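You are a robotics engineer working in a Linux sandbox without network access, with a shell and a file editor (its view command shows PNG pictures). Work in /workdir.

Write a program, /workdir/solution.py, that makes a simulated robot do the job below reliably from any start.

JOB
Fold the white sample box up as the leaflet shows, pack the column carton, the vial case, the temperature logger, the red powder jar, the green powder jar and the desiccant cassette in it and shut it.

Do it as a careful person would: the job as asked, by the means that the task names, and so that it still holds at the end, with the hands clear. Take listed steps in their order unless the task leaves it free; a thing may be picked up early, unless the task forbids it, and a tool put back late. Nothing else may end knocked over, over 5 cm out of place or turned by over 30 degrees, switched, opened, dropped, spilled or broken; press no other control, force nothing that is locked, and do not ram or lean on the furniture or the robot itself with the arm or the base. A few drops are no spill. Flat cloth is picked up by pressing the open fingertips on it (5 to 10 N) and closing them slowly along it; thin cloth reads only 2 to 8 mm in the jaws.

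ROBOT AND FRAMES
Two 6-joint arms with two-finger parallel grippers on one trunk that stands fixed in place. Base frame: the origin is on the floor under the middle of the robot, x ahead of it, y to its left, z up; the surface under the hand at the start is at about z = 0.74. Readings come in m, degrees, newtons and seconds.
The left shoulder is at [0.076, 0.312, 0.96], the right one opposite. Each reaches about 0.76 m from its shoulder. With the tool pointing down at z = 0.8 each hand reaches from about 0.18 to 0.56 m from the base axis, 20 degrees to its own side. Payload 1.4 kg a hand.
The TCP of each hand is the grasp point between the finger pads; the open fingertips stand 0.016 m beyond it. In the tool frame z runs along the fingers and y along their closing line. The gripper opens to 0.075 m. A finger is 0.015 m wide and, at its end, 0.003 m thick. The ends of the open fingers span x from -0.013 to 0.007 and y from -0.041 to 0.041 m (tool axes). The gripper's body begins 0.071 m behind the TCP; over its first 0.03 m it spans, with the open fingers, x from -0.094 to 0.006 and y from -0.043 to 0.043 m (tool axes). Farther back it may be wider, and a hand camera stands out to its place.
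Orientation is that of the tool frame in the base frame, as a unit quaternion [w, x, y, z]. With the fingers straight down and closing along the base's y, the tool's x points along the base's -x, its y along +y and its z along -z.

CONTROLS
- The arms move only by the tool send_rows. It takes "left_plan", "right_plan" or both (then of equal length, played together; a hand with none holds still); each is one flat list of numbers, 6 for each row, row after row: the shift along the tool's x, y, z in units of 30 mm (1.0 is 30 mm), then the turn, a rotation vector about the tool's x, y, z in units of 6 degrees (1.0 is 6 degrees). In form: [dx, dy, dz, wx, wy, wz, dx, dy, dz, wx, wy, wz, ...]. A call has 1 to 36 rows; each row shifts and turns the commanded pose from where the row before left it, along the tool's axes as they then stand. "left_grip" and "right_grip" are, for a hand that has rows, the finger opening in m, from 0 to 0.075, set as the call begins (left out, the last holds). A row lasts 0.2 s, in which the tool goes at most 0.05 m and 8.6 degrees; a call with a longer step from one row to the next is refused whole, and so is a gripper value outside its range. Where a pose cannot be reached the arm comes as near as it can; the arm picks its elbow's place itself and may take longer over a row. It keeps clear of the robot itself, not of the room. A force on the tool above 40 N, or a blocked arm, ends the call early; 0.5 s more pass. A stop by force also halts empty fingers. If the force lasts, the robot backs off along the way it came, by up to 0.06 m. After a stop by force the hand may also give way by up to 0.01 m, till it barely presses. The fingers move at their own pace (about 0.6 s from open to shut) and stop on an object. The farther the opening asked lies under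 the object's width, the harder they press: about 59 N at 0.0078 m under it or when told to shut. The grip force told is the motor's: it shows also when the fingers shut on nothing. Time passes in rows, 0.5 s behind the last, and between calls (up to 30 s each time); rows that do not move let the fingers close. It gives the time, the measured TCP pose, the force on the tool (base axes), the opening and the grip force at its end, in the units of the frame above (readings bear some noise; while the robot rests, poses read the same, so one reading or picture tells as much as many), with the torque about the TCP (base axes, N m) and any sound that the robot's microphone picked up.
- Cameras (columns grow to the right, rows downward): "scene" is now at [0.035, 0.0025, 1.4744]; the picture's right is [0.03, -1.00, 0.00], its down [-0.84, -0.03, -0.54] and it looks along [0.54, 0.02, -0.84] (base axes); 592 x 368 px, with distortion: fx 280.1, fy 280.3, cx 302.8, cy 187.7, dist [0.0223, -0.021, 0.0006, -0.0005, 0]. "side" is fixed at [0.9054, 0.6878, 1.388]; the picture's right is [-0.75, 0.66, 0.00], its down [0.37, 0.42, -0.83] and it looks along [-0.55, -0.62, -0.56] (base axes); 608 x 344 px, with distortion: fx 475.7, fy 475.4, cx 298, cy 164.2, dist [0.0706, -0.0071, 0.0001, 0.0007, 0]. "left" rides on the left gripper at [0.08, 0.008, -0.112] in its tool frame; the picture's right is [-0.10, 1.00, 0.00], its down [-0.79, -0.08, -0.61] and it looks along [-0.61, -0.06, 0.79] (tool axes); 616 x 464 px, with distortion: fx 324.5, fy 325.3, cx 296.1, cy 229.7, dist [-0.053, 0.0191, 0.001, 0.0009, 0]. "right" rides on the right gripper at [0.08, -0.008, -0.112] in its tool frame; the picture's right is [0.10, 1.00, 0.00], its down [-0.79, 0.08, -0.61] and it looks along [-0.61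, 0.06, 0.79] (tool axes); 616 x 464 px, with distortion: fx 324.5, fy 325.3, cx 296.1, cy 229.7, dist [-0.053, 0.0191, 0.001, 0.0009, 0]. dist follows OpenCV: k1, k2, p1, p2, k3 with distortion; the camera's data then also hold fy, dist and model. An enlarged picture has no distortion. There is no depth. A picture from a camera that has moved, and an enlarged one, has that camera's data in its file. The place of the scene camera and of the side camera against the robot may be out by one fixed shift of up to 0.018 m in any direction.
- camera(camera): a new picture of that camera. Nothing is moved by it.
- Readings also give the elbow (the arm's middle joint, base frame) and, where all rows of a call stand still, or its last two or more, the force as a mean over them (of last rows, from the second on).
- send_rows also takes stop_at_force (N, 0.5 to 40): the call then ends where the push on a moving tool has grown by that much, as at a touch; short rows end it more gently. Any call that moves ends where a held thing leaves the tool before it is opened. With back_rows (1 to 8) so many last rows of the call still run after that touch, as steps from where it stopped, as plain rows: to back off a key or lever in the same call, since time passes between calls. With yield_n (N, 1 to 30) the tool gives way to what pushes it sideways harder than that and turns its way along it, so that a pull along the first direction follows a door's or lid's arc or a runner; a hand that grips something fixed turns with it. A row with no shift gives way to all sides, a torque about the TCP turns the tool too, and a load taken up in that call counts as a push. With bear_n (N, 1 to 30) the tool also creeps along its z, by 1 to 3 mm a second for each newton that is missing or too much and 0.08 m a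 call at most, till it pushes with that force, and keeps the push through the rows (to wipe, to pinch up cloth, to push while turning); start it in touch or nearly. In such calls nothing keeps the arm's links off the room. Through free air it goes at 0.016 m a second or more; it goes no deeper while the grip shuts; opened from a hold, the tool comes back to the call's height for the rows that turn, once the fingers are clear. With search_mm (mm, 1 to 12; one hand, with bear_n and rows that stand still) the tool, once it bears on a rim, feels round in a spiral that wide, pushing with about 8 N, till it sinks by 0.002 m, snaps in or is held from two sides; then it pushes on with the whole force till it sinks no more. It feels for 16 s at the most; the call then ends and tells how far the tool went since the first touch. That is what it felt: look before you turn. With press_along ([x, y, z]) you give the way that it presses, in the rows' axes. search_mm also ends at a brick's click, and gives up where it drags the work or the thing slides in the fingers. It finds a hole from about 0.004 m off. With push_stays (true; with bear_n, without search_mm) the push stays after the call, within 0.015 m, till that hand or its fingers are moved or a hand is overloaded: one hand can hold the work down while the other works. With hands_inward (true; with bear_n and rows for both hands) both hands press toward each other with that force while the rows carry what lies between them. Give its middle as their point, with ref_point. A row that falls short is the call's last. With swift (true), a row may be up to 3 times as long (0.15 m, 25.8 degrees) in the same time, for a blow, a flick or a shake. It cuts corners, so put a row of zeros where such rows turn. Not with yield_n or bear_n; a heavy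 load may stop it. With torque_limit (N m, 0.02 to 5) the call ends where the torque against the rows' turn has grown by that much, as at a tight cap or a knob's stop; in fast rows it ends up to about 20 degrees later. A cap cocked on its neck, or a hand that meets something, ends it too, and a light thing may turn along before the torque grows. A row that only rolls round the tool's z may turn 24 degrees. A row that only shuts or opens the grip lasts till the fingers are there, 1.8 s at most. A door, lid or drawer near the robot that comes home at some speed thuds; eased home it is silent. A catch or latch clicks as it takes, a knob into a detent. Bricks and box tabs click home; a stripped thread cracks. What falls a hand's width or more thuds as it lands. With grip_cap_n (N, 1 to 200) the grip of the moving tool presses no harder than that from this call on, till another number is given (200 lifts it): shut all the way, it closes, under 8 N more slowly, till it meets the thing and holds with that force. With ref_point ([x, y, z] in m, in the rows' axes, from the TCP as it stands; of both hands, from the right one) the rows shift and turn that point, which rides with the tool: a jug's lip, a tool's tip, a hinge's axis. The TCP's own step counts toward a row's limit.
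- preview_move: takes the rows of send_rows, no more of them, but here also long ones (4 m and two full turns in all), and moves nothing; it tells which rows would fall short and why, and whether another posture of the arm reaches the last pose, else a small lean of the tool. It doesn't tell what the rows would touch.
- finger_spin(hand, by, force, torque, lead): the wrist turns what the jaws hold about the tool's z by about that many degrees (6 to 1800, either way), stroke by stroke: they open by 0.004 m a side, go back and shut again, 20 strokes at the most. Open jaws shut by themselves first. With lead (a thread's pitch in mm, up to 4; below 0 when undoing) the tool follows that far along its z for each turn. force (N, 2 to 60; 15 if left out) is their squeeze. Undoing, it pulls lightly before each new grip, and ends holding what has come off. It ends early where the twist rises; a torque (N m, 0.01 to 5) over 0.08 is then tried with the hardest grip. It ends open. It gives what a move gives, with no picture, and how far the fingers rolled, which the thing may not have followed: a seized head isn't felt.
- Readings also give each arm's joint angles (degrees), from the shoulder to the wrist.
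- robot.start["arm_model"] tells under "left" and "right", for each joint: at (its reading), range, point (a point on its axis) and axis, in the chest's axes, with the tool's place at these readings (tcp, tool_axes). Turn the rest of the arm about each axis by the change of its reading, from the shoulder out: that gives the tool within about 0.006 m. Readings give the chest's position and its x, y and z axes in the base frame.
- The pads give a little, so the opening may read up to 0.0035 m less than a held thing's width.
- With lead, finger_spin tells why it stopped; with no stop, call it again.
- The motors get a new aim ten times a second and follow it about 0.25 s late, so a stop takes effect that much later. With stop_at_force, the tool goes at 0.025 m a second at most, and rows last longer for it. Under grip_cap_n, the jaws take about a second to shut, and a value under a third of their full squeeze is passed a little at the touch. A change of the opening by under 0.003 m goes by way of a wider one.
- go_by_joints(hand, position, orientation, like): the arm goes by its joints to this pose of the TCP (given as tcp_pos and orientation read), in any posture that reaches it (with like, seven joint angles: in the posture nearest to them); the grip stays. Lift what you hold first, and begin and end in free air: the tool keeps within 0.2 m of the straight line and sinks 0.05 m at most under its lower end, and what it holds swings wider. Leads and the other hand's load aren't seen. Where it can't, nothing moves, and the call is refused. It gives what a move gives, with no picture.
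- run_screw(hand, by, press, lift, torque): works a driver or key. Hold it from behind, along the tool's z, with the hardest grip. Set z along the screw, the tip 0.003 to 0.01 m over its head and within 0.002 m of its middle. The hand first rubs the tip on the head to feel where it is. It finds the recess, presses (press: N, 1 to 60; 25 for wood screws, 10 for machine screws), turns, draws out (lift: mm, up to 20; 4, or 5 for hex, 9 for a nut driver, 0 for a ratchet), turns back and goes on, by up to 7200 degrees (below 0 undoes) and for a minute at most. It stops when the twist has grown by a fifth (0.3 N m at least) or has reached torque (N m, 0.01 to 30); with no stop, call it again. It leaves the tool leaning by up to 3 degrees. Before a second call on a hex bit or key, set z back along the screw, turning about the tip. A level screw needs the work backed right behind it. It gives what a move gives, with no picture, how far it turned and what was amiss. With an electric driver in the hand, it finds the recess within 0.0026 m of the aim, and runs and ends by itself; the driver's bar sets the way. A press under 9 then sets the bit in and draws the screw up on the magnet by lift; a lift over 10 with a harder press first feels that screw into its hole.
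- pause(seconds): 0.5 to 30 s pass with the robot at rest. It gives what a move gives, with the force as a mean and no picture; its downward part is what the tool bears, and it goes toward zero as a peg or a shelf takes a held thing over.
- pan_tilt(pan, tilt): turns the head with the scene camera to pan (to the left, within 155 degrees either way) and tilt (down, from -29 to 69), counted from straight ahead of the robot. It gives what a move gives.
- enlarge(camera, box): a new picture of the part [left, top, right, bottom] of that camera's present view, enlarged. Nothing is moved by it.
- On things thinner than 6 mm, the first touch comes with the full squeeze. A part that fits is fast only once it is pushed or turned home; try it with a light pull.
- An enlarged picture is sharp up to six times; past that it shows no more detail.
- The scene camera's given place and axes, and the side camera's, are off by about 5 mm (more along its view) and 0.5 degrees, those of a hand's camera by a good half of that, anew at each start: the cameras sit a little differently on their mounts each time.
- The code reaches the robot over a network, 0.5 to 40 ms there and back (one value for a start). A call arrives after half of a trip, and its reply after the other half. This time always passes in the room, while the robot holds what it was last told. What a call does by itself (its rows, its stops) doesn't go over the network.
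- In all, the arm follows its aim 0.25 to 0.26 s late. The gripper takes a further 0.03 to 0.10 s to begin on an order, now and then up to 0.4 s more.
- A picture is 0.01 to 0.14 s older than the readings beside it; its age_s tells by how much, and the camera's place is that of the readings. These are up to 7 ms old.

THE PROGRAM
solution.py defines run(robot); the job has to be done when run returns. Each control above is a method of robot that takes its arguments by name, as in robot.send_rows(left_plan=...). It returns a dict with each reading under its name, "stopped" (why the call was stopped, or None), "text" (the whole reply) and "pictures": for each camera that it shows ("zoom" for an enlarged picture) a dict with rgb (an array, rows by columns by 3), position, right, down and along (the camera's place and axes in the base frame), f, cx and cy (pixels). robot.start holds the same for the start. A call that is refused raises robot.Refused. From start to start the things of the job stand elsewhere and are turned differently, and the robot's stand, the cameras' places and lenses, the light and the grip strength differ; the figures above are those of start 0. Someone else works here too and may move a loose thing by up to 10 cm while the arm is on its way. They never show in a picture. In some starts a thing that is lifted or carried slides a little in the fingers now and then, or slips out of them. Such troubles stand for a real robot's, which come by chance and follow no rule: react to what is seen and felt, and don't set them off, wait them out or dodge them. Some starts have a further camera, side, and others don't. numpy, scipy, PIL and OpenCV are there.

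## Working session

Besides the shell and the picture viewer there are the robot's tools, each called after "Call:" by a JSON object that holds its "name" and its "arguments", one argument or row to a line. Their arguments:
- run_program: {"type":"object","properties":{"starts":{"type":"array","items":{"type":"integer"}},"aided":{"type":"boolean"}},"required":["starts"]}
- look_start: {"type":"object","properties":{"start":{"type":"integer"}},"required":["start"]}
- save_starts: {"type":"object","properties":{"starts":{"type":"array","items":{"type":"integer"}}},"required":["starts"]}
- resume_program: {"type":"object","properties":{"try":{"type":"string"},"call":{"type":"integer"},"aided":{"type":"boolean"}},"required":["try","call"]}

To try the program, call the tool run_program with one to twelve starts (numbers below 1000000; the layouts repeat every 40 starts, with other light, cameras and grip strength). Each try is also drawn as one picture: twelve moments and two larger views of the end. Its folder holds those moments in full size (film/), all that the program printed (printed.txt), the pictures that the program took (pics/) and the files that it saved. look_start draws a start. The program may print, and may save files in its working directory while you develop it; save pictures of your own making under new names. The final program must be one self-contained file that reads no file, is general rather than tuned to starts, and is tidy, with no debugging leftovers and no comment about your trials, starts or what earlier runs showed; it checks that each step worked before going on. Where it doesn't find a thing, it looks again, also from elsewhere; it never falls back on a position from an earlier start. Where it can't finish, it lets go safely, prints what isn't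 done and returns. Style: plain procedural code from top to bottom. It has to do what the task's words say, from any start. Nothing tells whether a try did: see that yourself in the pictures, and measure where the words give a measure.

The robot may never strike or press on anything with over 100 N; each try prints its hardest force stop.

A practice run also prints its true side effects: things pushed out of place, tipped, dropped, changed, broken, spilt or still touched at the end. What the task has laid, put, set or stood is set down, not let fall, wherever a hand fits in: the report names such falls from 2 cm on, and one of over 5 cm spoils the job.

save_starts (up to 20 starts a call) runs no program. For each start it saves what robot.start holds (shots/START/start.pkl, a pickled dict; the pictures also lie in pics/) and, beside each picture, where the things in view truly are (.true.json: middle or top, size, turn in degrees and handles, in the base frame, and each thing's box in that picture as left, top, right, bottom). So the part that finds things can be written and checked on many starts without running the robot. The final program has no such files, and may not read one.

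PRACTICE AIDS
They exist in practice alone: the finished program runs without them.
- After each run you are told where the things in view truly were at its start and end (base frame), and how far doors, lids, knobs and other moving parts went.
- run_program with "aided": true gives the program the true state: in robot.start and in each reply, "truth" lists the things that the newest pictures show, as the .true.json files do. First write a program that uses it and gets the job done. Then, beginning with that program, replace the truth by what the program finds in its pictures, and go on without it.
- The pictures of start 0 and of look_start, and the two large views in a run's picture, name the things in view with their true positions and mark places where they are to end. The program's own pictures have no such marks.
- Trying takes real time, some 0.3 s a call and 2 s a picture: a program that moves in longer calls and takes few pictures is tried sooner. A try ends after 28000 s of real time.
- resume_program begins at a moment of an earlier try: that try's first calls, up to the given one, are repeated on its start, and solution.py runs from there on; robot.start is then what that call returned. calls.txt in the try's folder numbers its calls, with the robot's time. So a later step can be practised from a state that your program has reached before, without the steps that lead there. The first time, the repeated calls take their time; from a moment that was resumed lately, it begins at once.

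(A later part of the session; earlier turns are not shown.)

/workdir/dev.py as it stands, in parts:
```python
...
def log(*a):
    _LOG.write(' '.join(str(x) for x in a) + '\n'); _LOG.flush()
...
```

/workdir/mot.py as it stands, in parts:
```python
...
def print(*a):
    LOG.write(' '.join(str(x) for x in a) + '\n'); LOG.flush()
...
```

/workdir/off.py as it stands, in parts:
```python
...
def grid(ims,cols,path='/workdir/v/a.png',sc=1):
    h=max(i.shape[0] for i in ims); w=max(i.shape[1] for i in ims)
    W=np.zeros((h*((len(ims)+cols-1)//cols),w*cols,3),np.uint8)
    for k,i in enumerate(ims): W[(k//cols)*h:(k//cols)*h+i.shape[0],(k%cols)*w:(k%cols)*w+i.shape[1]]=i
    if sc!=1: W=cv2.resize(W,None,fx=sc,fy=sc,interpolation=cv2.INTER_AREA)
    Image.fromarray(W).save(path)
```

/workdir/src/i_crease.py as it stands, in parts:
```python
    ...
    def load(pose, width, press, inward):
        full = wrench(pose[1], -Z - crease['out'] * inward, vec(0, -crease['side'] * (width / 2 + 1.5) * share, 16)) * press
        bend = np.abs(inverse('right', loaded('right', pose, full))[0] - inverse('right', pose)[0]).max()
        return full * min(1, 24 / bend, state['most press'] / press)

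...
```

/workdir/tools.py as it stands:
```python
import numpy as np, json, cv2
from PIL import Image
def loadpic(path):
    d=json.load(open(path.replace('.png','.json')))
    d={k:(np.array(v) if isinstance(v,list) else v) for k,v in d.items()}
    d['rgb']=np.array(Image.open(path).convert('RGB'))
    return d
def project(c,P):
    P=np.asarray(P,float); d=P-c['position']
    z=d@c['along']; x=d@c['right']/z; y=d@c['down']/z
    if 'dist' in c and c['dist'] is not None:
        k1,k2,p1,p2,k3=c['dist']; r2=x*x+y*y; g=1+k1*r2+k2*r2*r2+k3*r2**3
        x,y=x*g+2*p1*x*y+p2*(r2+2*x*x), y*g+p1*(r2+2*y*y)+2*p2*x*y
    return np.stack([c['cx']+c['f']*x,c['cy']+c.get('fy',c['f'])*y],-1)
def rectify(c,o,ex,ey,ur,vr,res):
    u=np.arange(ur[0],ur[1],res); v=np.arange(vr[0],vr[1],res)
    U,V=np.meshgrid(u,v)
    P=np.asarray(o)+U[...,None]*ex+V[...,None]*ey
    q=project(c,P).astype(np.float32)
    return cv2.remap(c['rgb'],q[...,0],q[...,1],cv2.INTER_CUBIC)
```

View /workdir/runs/082_start12/film.png

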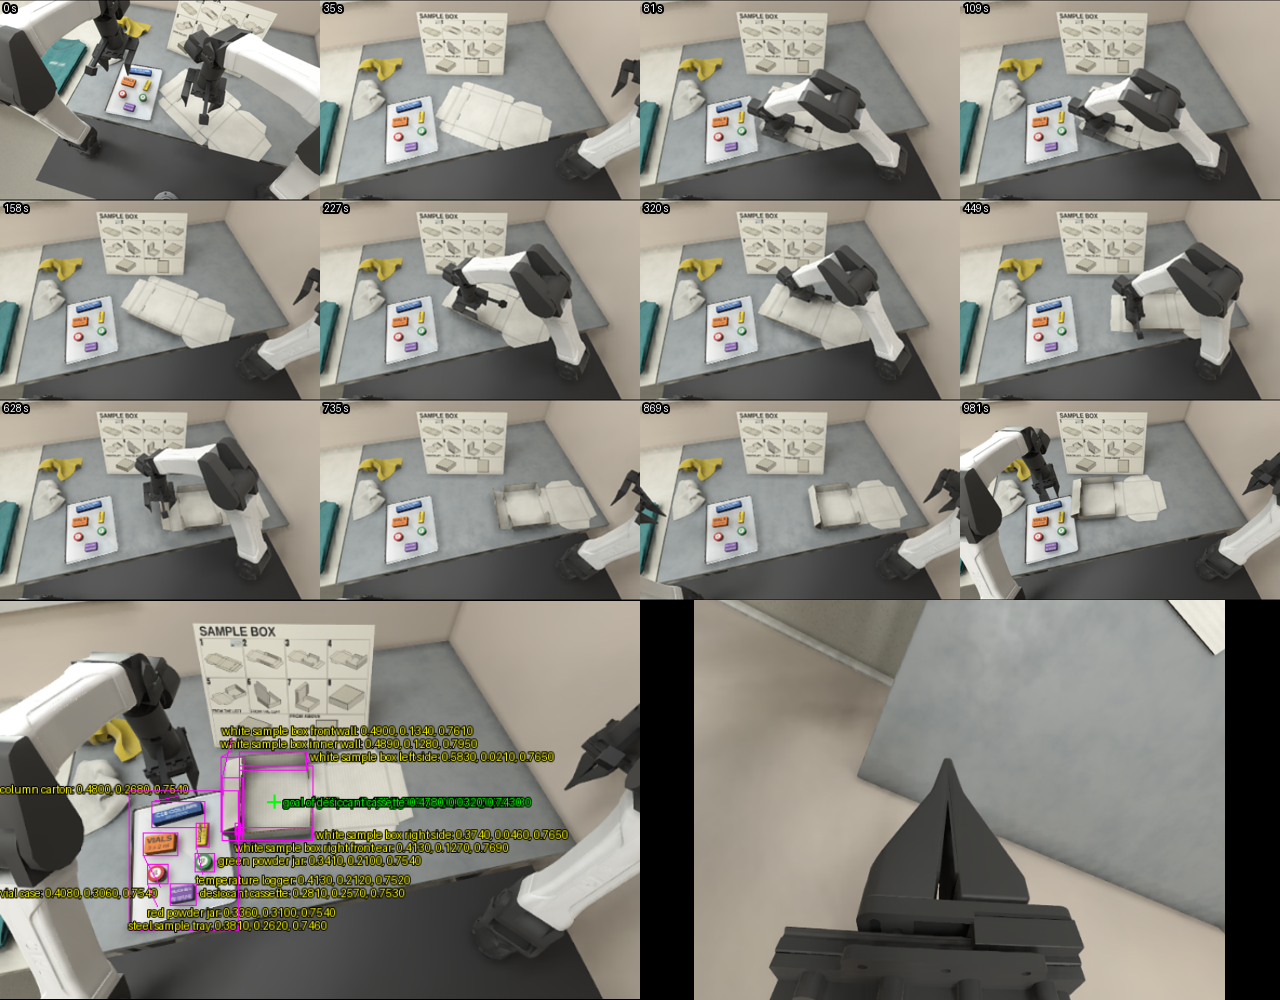

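```bash
cd /workdir; sed -n 1,75p runs/082_start11/log.txt | cut -c1-120; python3 - <<'E'
from off import *
ims=[]
for s in range(20):
    r=pickle.load(open(f'shots/{s}/start.pkl','rb'))
    ims.append(cv2.resize(np.asarray(r['pictures']['scene']['rgb']),(400,249),interpolation=cv2.INTER_AREA))
    print(s,np.array(r['left_tcp_pos'])*1000,np.array(r['right_tcp_pos'])*1000,r['head pan, tilt'] if 'head pan, tilt' in r else '')
grid(ims,4)
E
```

```text
calibrated [ 356.5 -124.1   10.9] [ 356. -125.   11.] 13 [6, 7]
scene [-9.3  3.3  9.4  0.2  0.   0.1] edge 188.0
CHECKPOINT s1_34 t 54.9
   real 130 cpu 13
  make room -1 [ 368.  -144.    10.9] 9
  look #41 t79  () [ 366. -138.   10.] 0.46 
-- near wall side -1 a0 room 5 P25
     firm d2 o51 r-2 f28 nS=0 b-2
     roll d1 o50 r16 f30 nS=20 b-2
     roll d0 o49 r35 f27 nS=39 b-2
  look #53 t101 nS=14 () [ 366. -136.   10.] 0.49 
-- near wall side -1 a14 room 5 P25
     roll d11 o58 r16 f24 nS=36 b-1
     roll d10 o55 r30 f24 nS=54 b-1
     draw d9 o54 r33 f28 nS=57 b-1
  look #65 t125 nS=28 () [ 366. -136.   10.] 0.47 
-- near wall side -1 a28 room 5 P25
     roll d18 o58 r15 f27 nS=53 b-0
     roll d16 o37 r30 f23 nS=94 b-0
     draw d15 o18 r31 f19 nS=117 b-0
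     draw d14 o14 r31 f22 nS=122 b-2
  look #79 t152 nS=74 () [ 367. -135.   10.] 0.39 
-- near wall side -1 a74 room 5 P25
     flat 112 d45 o48 r28 f20 nS=111 b-1
     flat 133 d44 o34 r29 f22 nS=134 b-1
     flat 145 d38 o30 r27 f26 nS=139 b-1
     flat 153 d32 o25 r22 f24 nS=141 b-2
  look #91 t178 nS=74 () [ 369. -135.   10.] 0.43 
-- near wall side -1 a74 room 5 P25
     flat 112 d44 o46 r28 f21 nS=114 b1
     flat 137 d42 o33 r29 f21 nS=138 b1
     flat 149 d34 o27 r27 f25 nS=141 b1
     flat 157 d27 o21 r22 f25 nS=144 b0
  look #103 t205 nS=74 () [ 368. -135.   10.] 0.40 
-- near wall side -1 a74 room 5 P25
     flat 112 d48 o49 r28 f21 nS=114 b0
     flat 141 d45 o34 r29 f20 nS=140 b0
     flat 153 d38 o28 r27 f25 nS=145 b0
     flat 161 d35 o22 r21 f26 nS=150 b0
  look #115 t231 nS=74 () [ 368. -135.   10.] 0.36 
-- near wall side -1 a74 room 5 P25
     flat 112 d48 o49 r28 f21 nS=114 b1
     flat 145 d45 o32 r29 f21 nS=143 b1
     flat 157 d38 o24 r27 f25 nS=149 b-1
     flat 165 d36 o18 r21 f25 nS=158 b-1
  look #127 t258 nS=74 () [ 368. -134.   10.] 0.36 
-- near wall side -1 a74 room 5 P25
     flat 112 d47 o48 r28 f20 nS=115 b1
     flat 149 d44 o29 r29 f21 nS=148 b1
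     flat 161 d41 o22 r26 f25 nS=158 b-1
     flat 169 d39 o16 r21 f27 nS=162 b-2
  look #139 t284 nS=96 () [ 369. -134.   10.] 0.32 
-- far wall side -1 a0 room 18 P25
     firm d18 o62 r-3 f27 fS=0 b-0
     roll d19 o60 r16 f25 fS=25 b-1
     roll d12 o24 r33 f15 fS=19 b-5
  look #151 t312 fS=20 () [ 365. -135.   10.] 0.32 
-- far wall side -1 a20 room 17 P25
     roll d27 o63 r15 f23 fS=47 b1
  #158 STOP row 10 (right hand): the force on the tool passed its limit of 10
     stop d15 o50 r32 f1 fS=33 b-8
  look #162 t336 fS=32 () [ 354. -137.   11.] 0.30 
-- far wall side -1 a32 room 19 P19
     roll d30 o41 r13 f21 fS=85 b0
     roll d30 o30 r30 f22 fS=110 b0
     draw d28 o24 r30 f19 fS=118 b0
  look #175 t367 fS=68 () [ 354. -137.   11.] 0.26 
-- far wall side -1 a68 room 19 P19
     flat 77  d58 o74 r26 f20 fS=86 b1
     flat 112 d55 o57 r28 f21 fS=103 b-0
     flat 133 d54 o42 r28 f21 fS=121 b-0
     flat 145 d53 o36 r25 f20 fS=134 b-0
     flat 153 d49 o34 r21 f21 fS=138 b-0
  look #188 t398 fS=80 () [ 352. -137.   11.] 0.29 
-- far wall side -1 a80 room 19 P19
0 [250.6 479.1 985.9] [ 309.9 -120.6  953.2] [1.8, 57.5]
1 [335.5 207.6 952.6] [264.1 -71.6 987.9] [-13.5, 64.4]
2 [ 297.1  151.1 1023.1] [ 316.9 -102.2  953.4] [-14.2, 66.7]
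3 [305.6 135.3 953.1] [ 356.3 -164.2  953.1] [-14.5, 61.4]
4 [354.5 176.8 953.4] [264.5 -65.1 986.6] [1.6, 58.0]
5 [245.  483.1 995.6] [ 256.2  -91.9 1005.5] [4.3, 60.6]
6 [ 285.1  172.1 1010.8] [261.5 -73.3 977.7] [1.7, 58.3]
7 [364.9 248.8 952.6] [ 309.  -124.1  953.6] [-7.9, 60.5]
8 [275.1 279.1 953.1] [270.1 -26.8 955. ] [6.7, 60.0]
9 [312.1 115.  953.3] [ 308.1 -130.6  987.2] [-11.4, 66.0]
10 [264.3 455.9 987.4] [ 292.4 -159.7 1003.1] [-9.1, 64.1]
11 [321.3 229.6 952.1] [271.3  -8.3 954. ] [16.5, 64.7]
12 [321.5 272.6 981.6] [269.7 -29.8 953.6] [14.6, 64.5]
13 [ 283.8  429.9 1001.8] [ 353.  -175.4  953. ] [-36.0, 64.3]
14 [299.4 254.7 988.5] [272.1 -29.5 953. ] [18.3, 57.9]
15 [337.8 509.2 953.5] [ 306.9 -129.7  953.6] [-3.3, 59.9]
16 [338.1 202.3 953.3] [ 317.  -102.2  953.2] [-4.8, 63.6]
17 [354.2 179.1 953.1] [ 259.   -84.2 1013.8] [-9.8, 61.9]
18 [317.  233.6 952.3] [266.9 -54.5 990.9] [-10.3, 57.9]
19 [321.8 288.3 952.9] [324.5 -73.7 953.1] [-2.9, 61.6]
```

View /workdir/v/a.png

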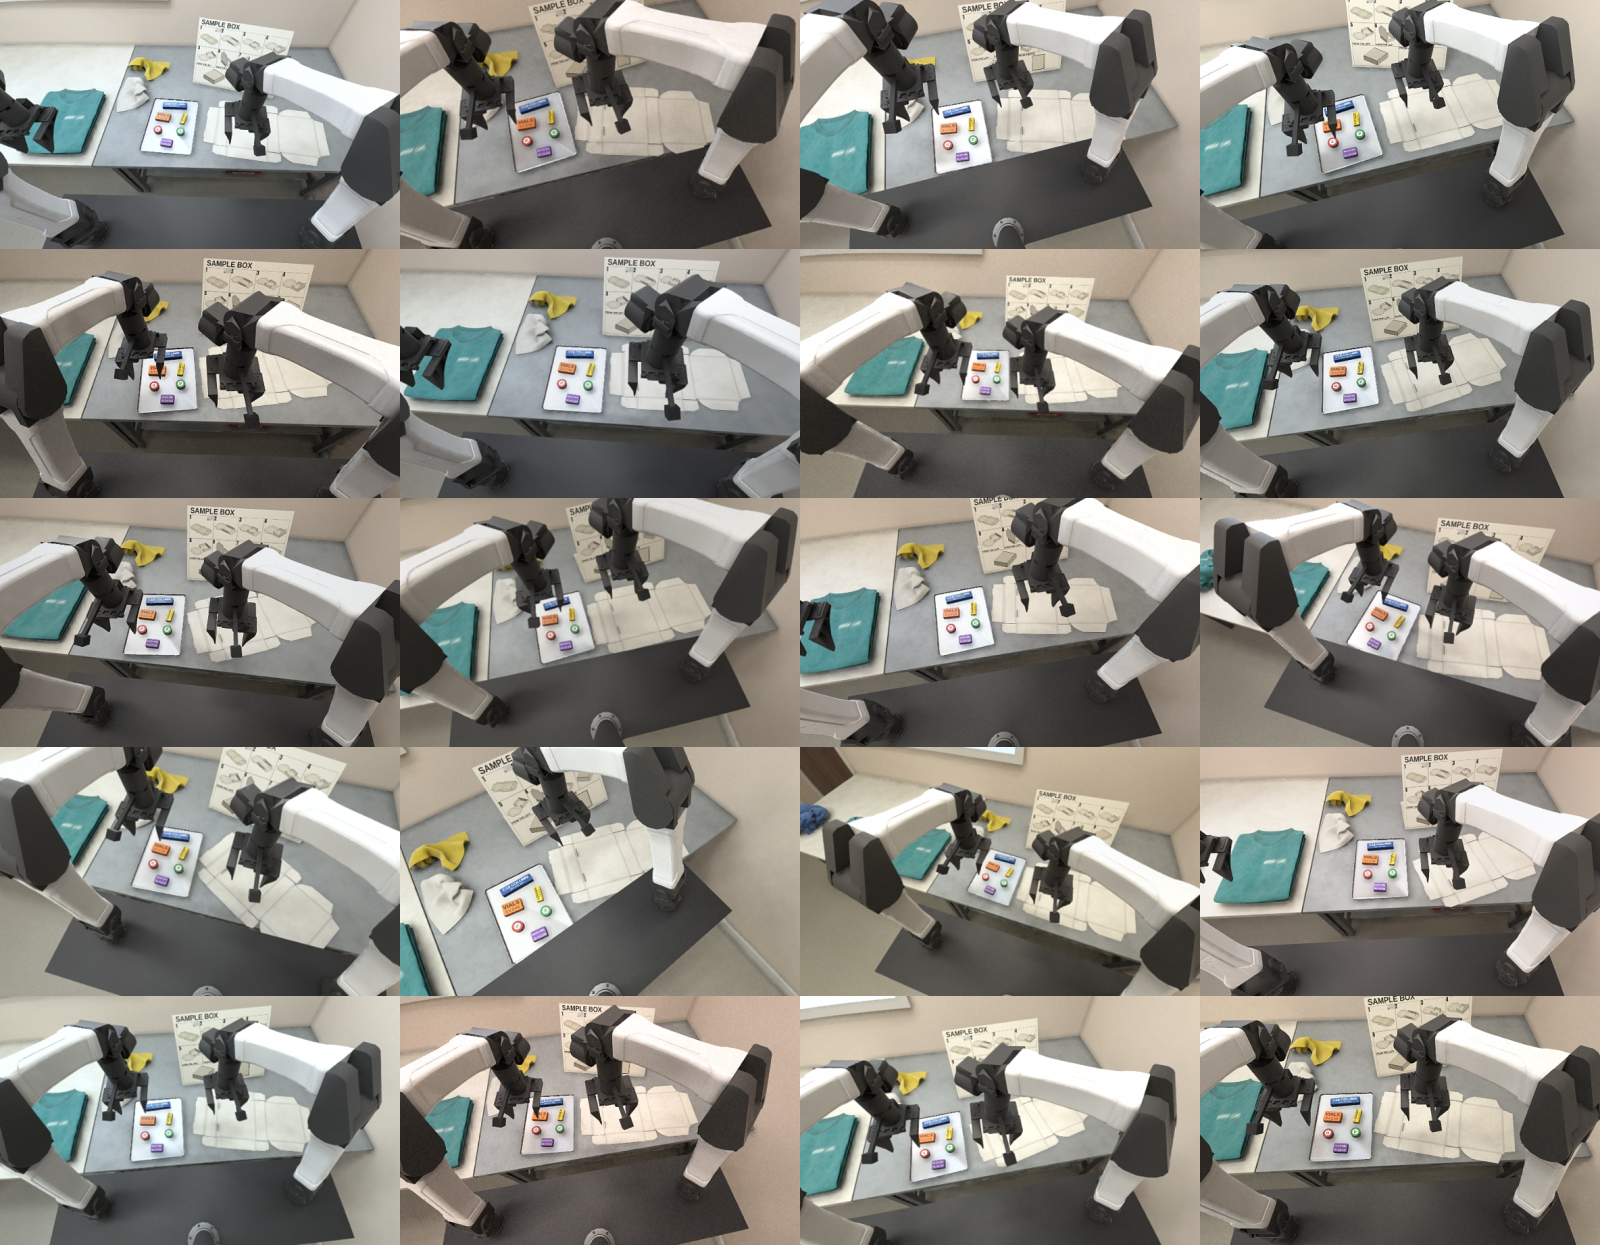

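```bash
cd /workdir; for s in 2 17 7; do echo == $s; awk '/CHECKPOINT s3_/{f=1} f' runs/082_start$s/log.txt | awk '/front wall side/{g=1} g' | cut -c1-130 | head -62; done
```

```text
== 2
-- front wall side 1 a0 room 31 P25
     firm d4 o52 r-3 f27 F=1 b-4
     roll d5 o52 r16 f27 F=18 b-4
     roll d6 o52 r34 f29 F=37 b-4
  look #309 t694 F=14 () [ 371. -255.   -8.] 0.36 
-- front wall side 1 a14 room 32 P25
     roll d17 o64 r15 f25 F=37 b1
     roll d15 o61 r31 f24 F=50 b0
     draw d13 o61 r31 f28 F=50 b0
  look #322 t722 F=26 () [ 370. -264.   -8.] 0.37 
  make room -25 [ 380. -200.   -8.] 13
  look #332 t744  () [ 385. -202.   -8.] 0.32 
     roll d22 o60 r20 f24 F=57 b1
#339 F80 d18.7 o50.1 r31.4 g1 F=66 T=2 I=64 nS=82 fS=84 nFE=85 fFE=86 [-1. -8. -1.]
  look #344 t771 F=36 T=5 I=61 () [ 382. -213.   -9.] 0.30 
     roll d27 o56 r20 f24 F=68 b-1
#351 F80 d25.6 o52.8 r30.6 g0 F=80 T=1 I=61 nS=82 fS=82 nFE=88 fFE=88 [ 2. -1.  1.]
  look #356 t802 F=44 T=28 I=33 () [ 384. -215.   -9.] 0.29 
CHECKPOINT front356 t 802.5
#362 F58 d26.7 o60.8 r12.7 g0 F=58 T=2 I=65 nS=82 fS=81 nFE=85 fFE=86 [ 1. -1. -0.]
#363 F73 d26.5 o54.9 r24.3 g0 F=75 T=1 I=62 nS=82 fS=81 nFE=87 fFE=86 [ 1. -1. -0.]
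#364 F85 d27.0 o50.8 r34.6 g0 F=88 T=1 I=62 nS=82 fS=81 nFE=89 fFE=89 [ 1. -1. -0.]
#367 goal 57,61 at 62,58 roll27 F [ 0. -2. -5.] o46 g1 F=88 T=4 I=85 nS=82 fS=81 nFE=89 fFE=89 [ 1. -1. -0.]
#368 goal 57,53 at 63,47 roll27 F [-0. -2. -8.] o46 g1 F=88 T=7 I=105 nS=82 fS=82 nFE=89 fFE=89 [ 1. -1. -0.]
#369 goal 60,43 at 65,40 roll27 F [ -0.   1. -10.] o46 g2 F=90 T=10 I=115 nS=83 fS=83 nFE=90 fFE=90 [ 1. -1. -0.]
#370 goal 65,36 at 66,39 roll28 F [ -0.   3. -10.] o47 g4 F=90 T=11 I=116 nS=84 fS=84 nFE=90 fFE=90 [ 1. -1. -0.]
#371 goal 72,30 at 66,39 roll24 F [  0.   5. -11.] o47 g4 F=90 T=11 I=118 nS=84 fS=84 nFE=90 fFE=90 [ 1. -1. -0.]
#373 goal 0,1 at 72,35 roll14 F [  0.   0. -13.] o18 g51 F=90 T=24 I=122 nS=86 fS=85 nFE=90 fFE=90 [ 1.  0. -0.]
#375 goal 78,34 at 80,32 roll3 F [-2. -0. -3.] o8 g51 F=91 T=57 I=122 nS=88 fS=88 nFE=90 fFE=90 [14. -4. -0.]
#376 goal 74,32 at 77,28 roll1 F [-1.  0. -2.] o22 g2 F=88 T=43 I=108 nS=88 fS=88 nFE=89 fFE=89 [ 8.  8. -0.]
#377 goal 74,14 at 83,2 roll0 F [-1.  0. -7.] o22 g1 F=90 T=46 I=117 nS=88 fS=87 nFE=90 fFE=90 [ 7. 15. -0.]
#378 goal 79,14 at 89,2 roll-1 F [-1. -1. -5.] o9 g42 F=91 T=58 I=122 nS=88 fS=88 nFE=90 fFE=90 [ 8.  9. -0.]
#385 goal 0,29 at 89,3 roll-1 F [-0. -0. -1.] o9 g8 F=90 T=67 I=112 nS=88 fS=88 nFE=90 fFE=90 [8. 8. 1.]
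#386 goal 15,0 at 86,3 roll-1 F [-0. -0. -0.] o15 g0 F=90 T=70 I=108 nS=88 fS=88 nFE=90 fFE=90 [8. 8. 1.]
#387 goal 26,0 at 82,5 roll-1 F [-0. -1. -2.] o26 g0 F=90 T=70 I=108 nS=88 fS=88 nFE=90 fFE=90 [8. 8. 1.]
#388 goal 0,0 at 89,3 roll-1 F [-0. -0. -0.] o9 g34 F=90 T=71 I=109 nS=88 fS=88 nFE=90 fFE=90 [8. 8. 1.]
  #389 TEXT ['heard: click, click']
  look #395 t895 F=90 T=85 I=94 () [ 393. -206.   -9.] 0.25 
CHECKPOINT s4_395 t 895.4
   real 1836 cpu 67
  make room 2 [ 392. -200.    0.] 13
  look #405 t920  () [ 396. -200.   -1.] 0.23 
-- near wing side -1 a0 room 13 P25
     firm d14 o56 r-2 f26 nW=0 b1
     roll d13 o34 r15 f24 nW=4 b0
     roll d13 o0 r31 f22 nW=4 b1
  look #417 t941 nW=3 (nW=4) [ 398. -200.   -1.] 0.24 ERR [ 3.   0.2 -0.9]
-- near wing side -1 a3 room 12 P25
     firm d20 o64 r-2 f28 nW=4 b2
     roll d19 o61 r16 f28 nW=33 b2
     roll d15 o52 r35 f25 nW=60 b2
  look #429 t962 nW=26 (nW=28) [ 399. -200.   -1.] 0.24 ERR [ 3.   0.2 -1. ]
-- near wing side -1 a26 room 12 P25
     roll d28 o58 r16 f24 nW=65 b2
     roll d28 o38 r30 f24 nW=106 b2
     draw d28 o22 r30 f21 nW=139 b2
  look #442 t987 nW=78 (nW=80) [ 399. -200.   -1.] 0.22 ERR [ 3.   0.5 -1.1]
-- near wing side -1 a78 room 12 P25
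TIMEOUT in the lid's wings and flap
== 17
-- front wall side 1 a0 room 29 P25
     firm d5 o53 r-3 f25 F=0 b-5
     roll d6 o53 r15 f25 F=18 b-5
     roll d7 o53 r34 f28 F=36 b-5
  look #296 t694 F=15 () [ 384. -210.    1.] 0.37 
-- front wall side 1 a15 room 30 P25
     roll d16 o65 r15 f22 F=36 b0
     roll d15 o60 r30 f23 F=55 b0
     draw d13 o62 r31 f22 F=47 b0
  look #309 t722 F=26 () [ 385. -218.    0.] 0.39 
     roll d18 o52 r20 f20 F=64 b1
#316 F80 d15.2 o45.1 r29.9 g0 F=73 T=2 I=61 nS=83 fS=83 nFE=86 fFE=86 [ 0. -5. -0.]
  look #321 t750 F=40 T=2 I=62 () [ 386. -225.    0.] 0.37 
CHECKPOINT front321 t 749.5
#327 F58 d22.5 o58.3 r12.0 g0 F=55 T=1 I=64 nS=83 fS=81 nFE=84 fFE=84 [-0. -0. -0.]
#328 F73 d21.5 o51.6 r23.9 g0 F=70 T=1 I=64 nS=82 fS=81 nFE=86 fFE=85 [-0. -2. -0.]
#329 F85 d20.8 o46.6 r34.0 g0 F=84 T=1 I=64 nS=82 fS=81 nFE=88 fFE=88 [-0. -2. -0.]
#331 goal 57,61 at 60,60 roll27 F [ 0. -2. -4.] o46 g0 F=84 T=5 I=90 nS=82 fS=81 nFE=88 fFE=88 [-0. -2. -0.]
#332 goal 57,53 at 60,53 roll28 F [-0. -0. -7.] o46 g1 F=84 T=6 I=102 nS=82 fS=82 nFE=88 fFE=88 [-0. -2. -0.]
#333 goal 60,43 at 61,48 roll28 F [-0.  2. -9.] o46 g3 F=85 T=7 I=106 nS=83 fS=83 nFE=89 fFE=89 [-0. -2. -0.]
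#334 goal 65,36 at 62,48 roll30 F [  0.   3. -11.] o47 g3 F=85 T=7 I=107 nS=83 fS=83 nFE=89 fFE=89 [-0. -2. -0.]
  #335 STOP row 7 (left hand): the arm was blocked (hand on something o of 7
#335 goal 72,30 at 54,55 roll27 F [0. 0. 0.] o46 g0 F=74 T=6 I=104 nS=84 fS=84 nFE=87 fFE=87 [ 1. -7.  1.]
  peek #335 hem
  look #343 t796 F=44 T=30 I=40 () [ 386. -237.   -2.] 0.37 
  make room -1 [ 392. -200.   -8.] 12
  REFUSED send_rows row 1 steps farther than a row can; nothing moved
^^^^^^^^^^^^^^^^^^^^^^
  File "solution.py", line 335, in arrive
    if not send({hand: [forward(hand, goal + lead)] * 2}):
           ~~~~^^^^^^^^^^^^^^^^^^^^^^^^^^^^^^^^^^^^^^^^^^
  File "solution.py", line 244, in send
    reply = state['reply'] = state['robot'].send_rows(**args, **options)
                             ~~~~~~~~~~~~~~~~~~~~~~~~^^^^^^^^^^^^^^^^^^^
  File "solution.py", line 1932, in g
    try: r = f(**kw)
             ~^^^^^^
    return self._answer()
           ~~~~~~~~~~~~^^
Refused: row 1 steps farther than a row can; nothing moved

== 7
-- front wall side 1 a0 room 30 P25
     firm d7 o53 r-3 f27 F=1 b-9
     roll d9 o52 r16 f27 F=20 b-9
     roll d9 o52 r34 f29 F=38 b-9
  look #325 t709 F=18 () [ 378. -236.    1.] 0.37 
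  make room -6 [ 380. -200.   -8.] 12
  look #335 t731  () [ 381. -202.   -8.] 0.32 
     roll d17 o62 r20 f23 F=45 b-2
  #342 STOP row 2 (right hand): the force on the tool passed its limit  of 6
     stop d7 o55 r22 f2 F=29 b-10
#342 F80 d6.9 o54.6 r22.2 g0 F=29 T=4 I=72 nS=78 fS=83 nFE=84 fFE=83 [ -0. -10.  -1.]
  look #346 t751 F=20 T=2 I=62 () [ 377. -227.   -9.] 0.36 
  make room -3 [ 380. -200.   -8.] 12
  look #355 t774  () [ 381. -201.   -9.] 0.37 
     roll d18 o62 r20 f22 F=48 b0
#362 F80 d13.0 o49.0 r31.4 g12 F=54 T=5 I=66 nS=78 fS=83 nFE=84 fFE=83 [  0. -12.  -0.]
  look #367 t801 F=34 T=4 I=52 () [ 378. -217.   -9.] 0.35 
  make room 6 [ 380. -200.   -8.] 12
  look #377 t826  () [ 381. -206.   -9.] 0.36 
     roll d24 o55 r19 f24 F=67 b-0
#384 F80 d22.4 o51.2 r30.5 g0 F=80 T=2 I=51 nS=78 fS=80 nFE=87 fFE=87 [ 2. -0. -0.]
  look #389 t852 F=44 T=4 I=57 () [ 382. -208.   -9.] 0.35 
CHECKPOINT front389 t 852.4
#395 F58 d27.1 o62.6 r12.5 g0 F=56 T=3 I=64 nS=78 fS=80 nFE=85 fFE=85 [ 1. -2. -0.]
#396 F73 d25.9 o54.9 r24.1 g0 F=70 T=2 I=64 nS=78 fS=80 nFE=85 fFE=85 [ 1. -4. -0.]
#397 F85 d26.1 o51.2 r34.1 g0 F=83 T=2 I=64 nS=78 fS=80 nFE=88 fFE=88 [ 1. -4. -0.]
#401 goal 57,61 at 57,60 roll28 F [-0.  0. -3.] o46 g0 F=82 T=6 I=88 nS=78 fS=80 nFE=88 fFE=88 [ 1. -4. -0.]
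#402 goal 57,53 at 57,55 roll28 F [-1.  1. -5.] o46 g1 F=84 T=7 I=95 nS=80 fS=80 nFE=89 fFE=88 [ 1. -4. -0.]
#403 goal 60,43 at 58,51 roll30 F [-1.  4. -8.] o46 g4 F=84 T=7 I=100 nS=82 fS=81 nFE=89 fFE=88 [ 1. -4. -0.]
  #404 STOP row 7 (left hand): the arm was blocked (hand on something o of 7
#404 goal 65,36 at 48,51 roll33 F [0. 0. 0.] o46 g1 F=78 T=7 I=103 nS=83 fS=84 nFE=87 fFE=88 [  2. -10.  -0.]
  peek #404 hem
  look #412 t899 F=45 T=28 I=36 () [ 386. -220.  -10.] 0.40 
  make room -3 [ 380. -200.   -8.] 12
  look #423 t925  () [ 370. -221.   -6.] 0.25 
  look #424 t925  () [ 370. -221.   -6.] 0.29 
CHECKPOINT front424 t 924.6
#430 F58 d-13.3 o30.1 r16.7 g1 F=46 T=1 I=60 nS=64 fS=82 nFE=85 fFE=82 [ 3. -3. -0.]
#431 F73 d-15.1 o21.1 r26.2 g11 F=59 T=10 I=64 nS=64 fS=81 nFE=85 fFE=83 [ 4. -3. -2.]
#432 F85 d-16.9 o19.8 r36.1 g16 F=65 T=13 I=65 nS=64 fS=81 nFE=85 fFE=84 [ 4.  1. -2.]
#436 goal 57,61 at 63,80 roll28 F [  2.  -6. -10.] o46 g0 F=65 T=13 I=72 nS=64 fS=81 nFE=85 fFE=84 [ 4.  1. -2.]
  peek #436 hem
  look #443 t986 F=46 T=3 I=57 () [ 385. -198.  -10.] 0.30 
CHECKPOINT front443 t 985.6
#449 F58 d-6.1 o31.9 r15.6 g0 F=42 T=1 I=60 nS=64 fS=81 nFE=85 fFE=78 [ -4. -10.  -0.]
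#450 F73 d-5.0 o27.3 r25.7 g6 F=42 T=6 I=68 nS=64 fS=81 nFE=84 fFE=78 [ -6. -16.  -0.]
#451 F85 d-7.6 o27.3 r35.2 g6 F=36 T=9 I=81 nS=64 fS=81 nFE=84 fFE=78 [ -6. -16.  -0.]
#453 goal 57,61 at 66,60 roll26 F [ 0. -2. -5.] o46 g1 F=28 T=7 I=91 nS=65 fS=81 nFE=85 fFE=78 [ -5. -18.   1.]
#454 goal 57,53 at 69,56 roll26 F [-0. -3. -9.] o46 g2 F=25 T=7 I=93 nS=73 fS=81 nFE=82 fFE=78 [ -6. -20.   1.]
#455 goal 60,43 at 75,47 roll26 F [ -2.  -1. -10.] o46 g2 F=24 T=7 I=93 nS=86 fS=81 nFE=74 fFE=77 [ -6. -20.   1.]
#456 goal 65,36 at 76,46 roll26 F [ -2.   1. -11.] o47 g4 F=23 T=7 I=93 nS=86 fS=81 nFE=74 fFE=77 [ -6. -20.   1.]
#457 goal 72,30 at 85,43 roll21 F [ -1.   1. -14.] o46 g2 F=26 T=7 I=97 nS=85 fS=80 nFE=75 fFE=77 [ -8. -20.  -0.]
#459 goal 0,1 at 98,28 roll8 F [-2. -1. -6.] o2 g55 F=1 T=-0 I=83 nS=80 fS=76 nFE=74 fFE=54 [-18. -44.  -0.]
  #460 TEXT ['right hand out of reach, approached as far as the arm can: row 4 (row 4: the arm would meet the other arm; short by 
TIMEOUT in the front wall
```

```bash
cd /workdir; ls runs/082_start7/looks | tail -12; ls runs/082_start17/looks | tail -5; ls runs/082_start12/looks | grep p0;  ls runs/082_start15/looks | grep p0; sed -n '412,432p' runs/082_start7/calls.txt | cut -c1-150; python3 - <<'E'
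from off import *
ims=[]
for f in sorted(glob.glob('runs/082_start7/looks/p*png'))+sorted(glob.glob('runs/082_start17/looks/p*png')):
    ims.append(cv2.imread(f)[...,::-1])
for n in (412,423):
    ims.append(pickle.load(open('runs/082_start7/looks/%04d.pkl'%n,'rb'))['view']['rgb'])
grid(ims,3,sc=0.8)
E
```

```text
0355.pkl
0367.pkl
0377.pkl
0389.pkl
0412.pkl
0423.pkl
0424.pkl
0443.pkl
p0405_side.png
p0406_scene.png
p0437_side.png
p0438_scene.png
0309.pkl
0321.pkl
0343.pkl
p0336_side.png
p0337_scene.png
p0410_side.png
p0411_scene.png
p0440_side.png
p0441_scene.png
412 898.7 s enlarge
413 908.0 s send_rows
414 909.8 s send_rows
415 910.7 s send_rows
416 911.6 s send_rows
417 912.5 s send_rows
418 915.0 s send_rows
419 917.0 s send_rows
420 918.1 s send_rows
421 920.0 s send_rows
422 924.6 s send_rows
423 924.6 s enlarge
424 925.0 s enlarge
425 941.2 s send_rows
426 944.8 s send_rows
427 948.0 s send_rows
428 954.7 s send_rows
429 958.9 s send_rows
430 962.0 s send_rows
431 964.1 s send_rows
432 966.7 s send_rows
```

View /workdir/v/a.png

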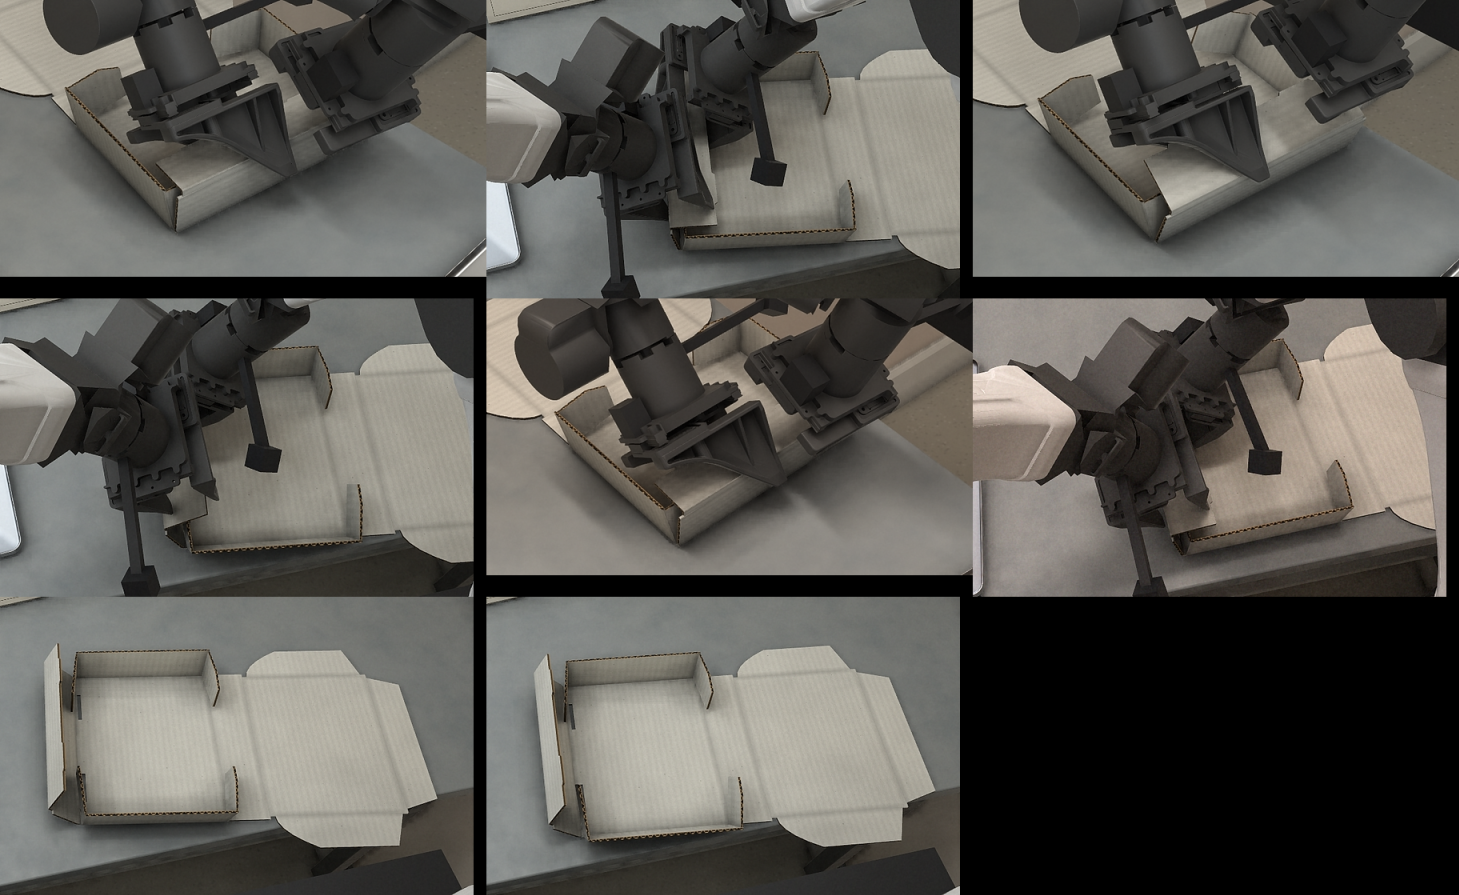

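```bash
cd /workdir; grep -rhoE "the arm was blocked[^']{0,260}" runs/*/log.txt runs/*/printed.txt 2>/dev/null | sort | uniq -c | sort -k2 | awk 'length>110' | head -5; python3 - <<'E'
import glob,re
rows=[]
for d in sorted(glob.glob('runs/082_*')):
    t=open(d+'/log.txt').read()
    for m in re.finditer(r'-- (\w+ \w+) side (-?1) a(-?\d+) room \S+ P(\d+)\n(.*?)  look #\d+ t\d+ \w+=(-?\d+)',t,re.S):
        name,side,a,P,body,res=m.groups()
        if int(a)>=45: continue
        s=[]
        for l in body.split('\n'):
            k=re.match(r'     (\w+) d(-?\d+) o(\d+) r(-?\d+) f(\d+) (?:\w+=(-?\d+))? ?b(-?\d+)',l)
            if k: s.append('%s%s/%s/%s:%s b%s'%(k[1][0].upper() if k[1]=='stop' else '',k[2],k[3],k[4],k[6],k[7]))
        rows.append((name.split()[0] if 'wall' in name else name,int(a)>=13,int(side),int(a),d[14:],P,' '.join(s),res))
for r in sorted(rows): print(r[0],r[2],'a%d'%r[3],'s'+r[4],'P'+r[5],r[6],'->',r[7])
E
```

```text
far -1 a0 s11 P25 18/62/-3:0 b-0 19/60/16:25 b-1 12/24/33:19 b-5 -> 20
far -1 a0 s12 P25 22/65/-3:1 b0 23/63/16:26 b-0 16/48/34:28 b-5 -> 20
far -1 a0 s2 P25 20/64/-3:0 b2 21/62/15:25 b2 15/42/34:20 b-2 -> 19
far -1 a11 s17 P25 10/51/-3:11 b-7 7/44/16:31 b-7 7/44/34:49 b-9 -> 18
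far 1 a0 s0 P25 18/58/-3:0 b-3 S12/57/15:4 b-8 -> 4
far 1 a0 s15 P25 15/59/-3:0 b-6 S11/65/17:6 b-7 -> 7
far 1 a0 s17 P25 19/64/-3:0 b-2 14/52/16:6 b-4 14/0/30:6 b-3 -> 6
far 1 a0 s4 P25 21/65/-3:0 b0 21/63/16:27 b0 16/34/33:18 b-13 -> 19
far 1 a0 s7 P25 15/59/-3:1 b-0 6/25/14:7 b1 5/0/32:7 b2 -> 7
far 1 a4 s0 P21 11/50/-3:5 b-4 9/49/16:25 b-5 8/44/34:41 b-10 -> 14
far 1 a6 s17 P25 16/62/-3:6 b-2 7/48/16:22 b-6 5/0/30:11 b-6 -> 11
far 1 a7 s15 P21 20/66/-3:6 b-3 8/50/17:27 b-6 4/44/35:41 b-9 -> 16
far 1 a7 s7 P25 16/62/-3:6 b1 6/49/17:25 b-3 4/44/34:40 b-5 -> 16
far -1 a18 s17 P25 27/63/14:49 b-1 20/36/30:86 b-8 18/18/30:100 b-13 -> 60
far -1 a19 s2 P25 26/63/15:47 b2 22/50/31:63 b-4 16/38/32:58 b-14 16/37/32:58 b-14 S16/45/33:32 b-13 -> 38
far -1 a20 s11 P25 27/63/15:47 b1 S15/50/32:33 b-8 -> 32
far -1 a20 s12 P25 26/61/15:48 b1 21/43/31:66 b-12 20/27/31:82 b-17 S20/15/31:102 b-17 -> 53
far -1 a22 s0 P21 25/62/15:51 b2 15/40/31:58 b-16 13/33/32:64 b-16 12/33/32:64 b-16 -> 38
far -1 a32 s11 P19 30/41/13:85 b0 30/30/30:110 b0 28/24/30:118 b0 -> 68
far -1 a38 s0 P21 34/34/14:100 b1 34/32/32:116 b0 32/27/31:122 b0 -> 72
far -1 a38 s2 P15 32/55/15:73 b2 32/36/30:107 b2 32/26/31:120 b2 -> 70
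far 1 a14 s0 P21 23/65/15:42 b2 15/43/30:45 b-18 10/34/32:50 b-18 10/33/31:49 b-18 -> 22
far 1 a16 s15 P21 24/65/16:44 b-2 S12/51/32:29 b-12 -> 33
far 1 a16 s7 P25 24/64/15:44 b0 S13/47/32:27 b-15 -> 28
far 1 a19 s4 P25 24/63/16:47 b0 16/42/30:51 b-19 13/35/32:57 b-19 13/33/32:58 b-19 -> 32
far 1 a28 s7 P19 26/29/13:100 b2 29/28/30:114 b-0 27/24/30:121 b-0 -> 72
far 1 a32 s4 P25 32/47/14:82 b-0 30/31/31:112 b-1 29/24/30:120 b-2 -> 70
far 1 a33 s15 P19 28/33/14:97 b-3 28/31/31:113 b-4 26/23/31:121 b-4 -> 71
front 1 a0 s12 P25 8/53/-3:1 b-7 8/53/16:20 b-7 9/53/34:37 b-7 -> 16
front 1 a0 s15 P25 4/49/-3:0 b-16 6/49/15:17 b-16 8/49/34:36 b-16 -> 12
front 1 a0 s17 P25 5/53/-3:0 b-5 6/53/15:18 b-5 7/53/34:36 b-5 -> 15
front 1 a0 s2 P25 4/52/-3:1 b-4 5/52/16:18 b-4 6/52/34:37 b-4 -> 14
front 1 a0 s4 P25 9/56/-3:1 b-4 9/54/16:19 b-4 9/54/34:38 b-4 -> 16
front 1 a0 s7 P25 7/53/-3:1 b-9 9/52/16:20 b-9 9/52/34:38 b-9 -> 18
front 1 a12 s15 P25 5/50/-3:15 b-12 6/50/16:34 b-12 7/50/34:52 b-12 -> 24
front 1 a14 s2 P25 17/64/15:37 b1 15/61/31:50 b0 13/61/31:50 b0 -> 26
front 1 a15 s17 P25 16/65/15:36 b0 15/60/30:55 b0 13/62/31:47 b0 -> 26
front 1 a16 s12 P25 18/65/15:38 b0 16/60/30:57 b-0 15/64/31:40 b-0 -> 26
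front 1 a16 s4 P25 16/64/15:38 b3 16/60/30:57 b3 15/63/31:47 b3 -> 26
inner 1 a0 s12 P25 20/62/-3:-0 b-1 21/61/16:12 b-1 16/51/35:31 b-4 -> 11
inner 1 a0 s15 P25 17/60/-2:-0 b-7 18/58/16:11 b-8 10/49/36:29 b-8 -> 12
inner 1 a0 s17 P25 22/66/-2:-0 b0 23/64/15:12 b0 19/50/34:11 b-3 -> 10
inner 1 a0 s2 P25 14/58/-2:-0 b2 14/57/16:11 b2 11/51/35:31 b1 -> 10
inner 1 a0 s4 P25 20/65/-3:-0 b4 21/63/16:12 b4 17/56/35:38 b3 -> 14
inner 1 a0 s7 P25 18/63/-2:-0 b0 19/61/16:12 b-1 12/19/32:10 b-7 -> 12
inner 1 a10 s17 P25 20/62/-2:12 b0 20/59/16:30 b0 14/48/34:49 b-4 -> 23
inner 1 a10 s2 P25 16/59/-2:10 b1 18/57/16:26 b0 15/51/35:49 b0 -> 22
inner 1 a11 s12 P25 20/61/-3:10 b-1 20/57/16:27 b-1 14/45/35:44 b-8 -> 21
inner 1 a12 s15 P25 21/63/-2:9 b-8 22/61/16:25 b-8 15/51/36:49 b-9 -> 24
inner 1 a12 s7 P25 13/52/-3:10 b-5 13/50/16:25 b-5 11/45/35:45 b-7 -> 22
inner 1 a14 s4 P25 28/66/15:34 b3 26/57/31:60 b3 21/40/32:50 b-18 18/36/32:53 b-18 18/35/33:54 b-18 -> 27
inner 1 a21 s12 P25 29/64/15:38 b1 26/55/31:62 b-0 20/39/32:53 b-19 18/34/32:58 b-19 17/30/32:61 b-19 17/29/32:62 b-19 -> 32
inner 1 a22 s2 P25 27/62/15:42 b1 26/53/31:69 b1 S19/47/32:32 b-9 -> 34
inner 1 a22 s7 P25 28/64/16:41 b-1 26/45/30:76 b-1 25/26/31:102 b-1 25/20/31:112 b-1 -> 66
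inner 1 a23 s17 P25 29/63/15:44 b0 27/29/28:98 b0 27/22/30:113 b0 -> 64
inner 1 a24 s15 P25 29/64/16:45 b-5 27/36/30:90 b-5 28/22/30:113 b-5 -> 66
inner 1 a27 s4 P25 30/58/15:57 b3 30/30/29:101 b3 30/24/30:112 b3 -> 64
inner 1 a32 s12 P25 33/33/13:84 b0 33/31/30:103 b0 32/27/30:108 b0 -> 64
inner 1 a34 s2 P16 31/49/14:69 b1 31/33/30:101 b1 30/25/31:114 b1 -> 66
near -1 a0 s0 P25 10/60/-2:0 b1 9/58/16:23 b1 5/45/34:17 b-1 -> 16
near -1 a0 s11 P25 2/51/-2:0 b-2 1/50/16:20 b-2 0/49/35:39 b-2 -> 14
near -1 a0 s7 P25 8/60/-2:0 b1 7/58/16:23 b1 4/14/31:16 b-2 -> 17
near 1 a0 s12 P25 16/66/-2:0 b2 17/64/15:24 b2 13/13/31:18 b1 -> 16
near 1 a0 s15 P25 9/59/-2:-0 b7 7/58/16:22 b7 -0/42/35:16 b4 -> 17
near 1 a0 s17 P25 5/56/-2:0 b2 4/54/16:21 b2 -5/44/35:37 b0 -> 14
near 1 a0 s2 P25 0/50/-2:1 b-1 -0/50/16:20 b-1 -4/46/35:39 b-1 -> 14
near 1 a0 s4 P25 7/56/-2:-0 b-1 5/55/17:22 b-1 S-1/49/35:15 b-3 -> 16
near -1 a14 s11 P25 11/58/16:36 b-1 10/55/30:54 b-1 9/54/33:57 b-1 -> 28
near -1 a17 s7 P25 14/60/15:38 b-0 4/44/31:46 b-10 2/40/33:48 b-10 -0/38/33:49 b-10 -> 24
near -1 a24 s7 P25 14/57/16:48 b-0 10/49/31:67 b-1 4/35/32:63 b-11 3/30/32:68 b-11 S14/11/28:104 b-12 -> 53
near -1 a28 s11 P25 18/58/15:53 b-0 16/37/30:94 b-0 15/18/31:117 b-0 14/14/31:122 b-2 -> 74
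near 1 a14 s17 P25 14/60/15:37 b0 11/54/30:56 b0 7/51/33:57 b0 -1/45/33:51 b-2 -3/43/32:49 b-3 -> 28
near 1 a14 s2 P19 18/64/14:38 b0 16/58/31:62 b0 14/56/33:63 b0 -> 32
near 1 a14 s2 P25 S19/72/-1:14 b1 -> 14
near 1 a16 s0 P25 12/58/16:40 b-0 9/52/30:59 b-0 6/50/32:60 b-0 -> 30
near 1 a16 s12 P25 21/64/15:44 b2 18/54/31:68 b1 14/40/31:59 b-16 11/32/32:65 b-16 10/22/32:76 b-16 S23/9/29:107 b-22 -> 56
near 1 a16 s4 P21 13/59/16:37 b-2 11/54/31:57 b-2 5/43/33:48 b-13 3/40/32:49 b-13 2/39/32:49 b-13 -> 26
near 1 a17 s15 P25 12/58/16:38 b4 8/50/31:49 b-2 4/44/33:44 b-5 -0/37/32:46 b-6 -1/36/32:47 b-6 -> 24
near 1 a24 s15 P25 15/58/16:47 b5 8/46/31:64 b0 3/35/33:63 b-5 1/30/32:66 b-5 0/26/32:71 b-5 S24/12/25:102 b-16 -> 52
near 1 a26 s4 P21 15/56/16:49 b-1 12/50/31:69 b-2 S10/41/31:56 b-11 -> 32
near 1 a28 s17 P25 19/29/13:91 b1 17/28/31:107 b1 17/14/30:127 b-1 -> 73
near 1 a30 s0 P25 18/52/15:62 b0 17/31/29:101 b-1 16/14/30:123 b-2 -> 70
near 1 a32 s2 P19 21/57/15:60 b-0 21/31/29:106 b-0 19/17/30:131 b-0 -> 76
near 1 a32 s4 P16 15/49/16:59 b-2 9/32/31:81 b-9 9/13/30:103 b-11 9/5/30:112 b-11 -> 62
near wing -1 a0 s2 P25 14/56/-2:0 b1 13/34/15:4 b0 13/0/31:4 b1 -> 3
near wing -1 a3 s2 P25 20/64/-2:4 b2 19/61/16:33 b2 15/52/35:60 b2 -> 26
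near wing -1 a26 s2 P25 28/58/16:65 b2 28/38/30:106 b2 28/22/30:139 b2 -> 78
```

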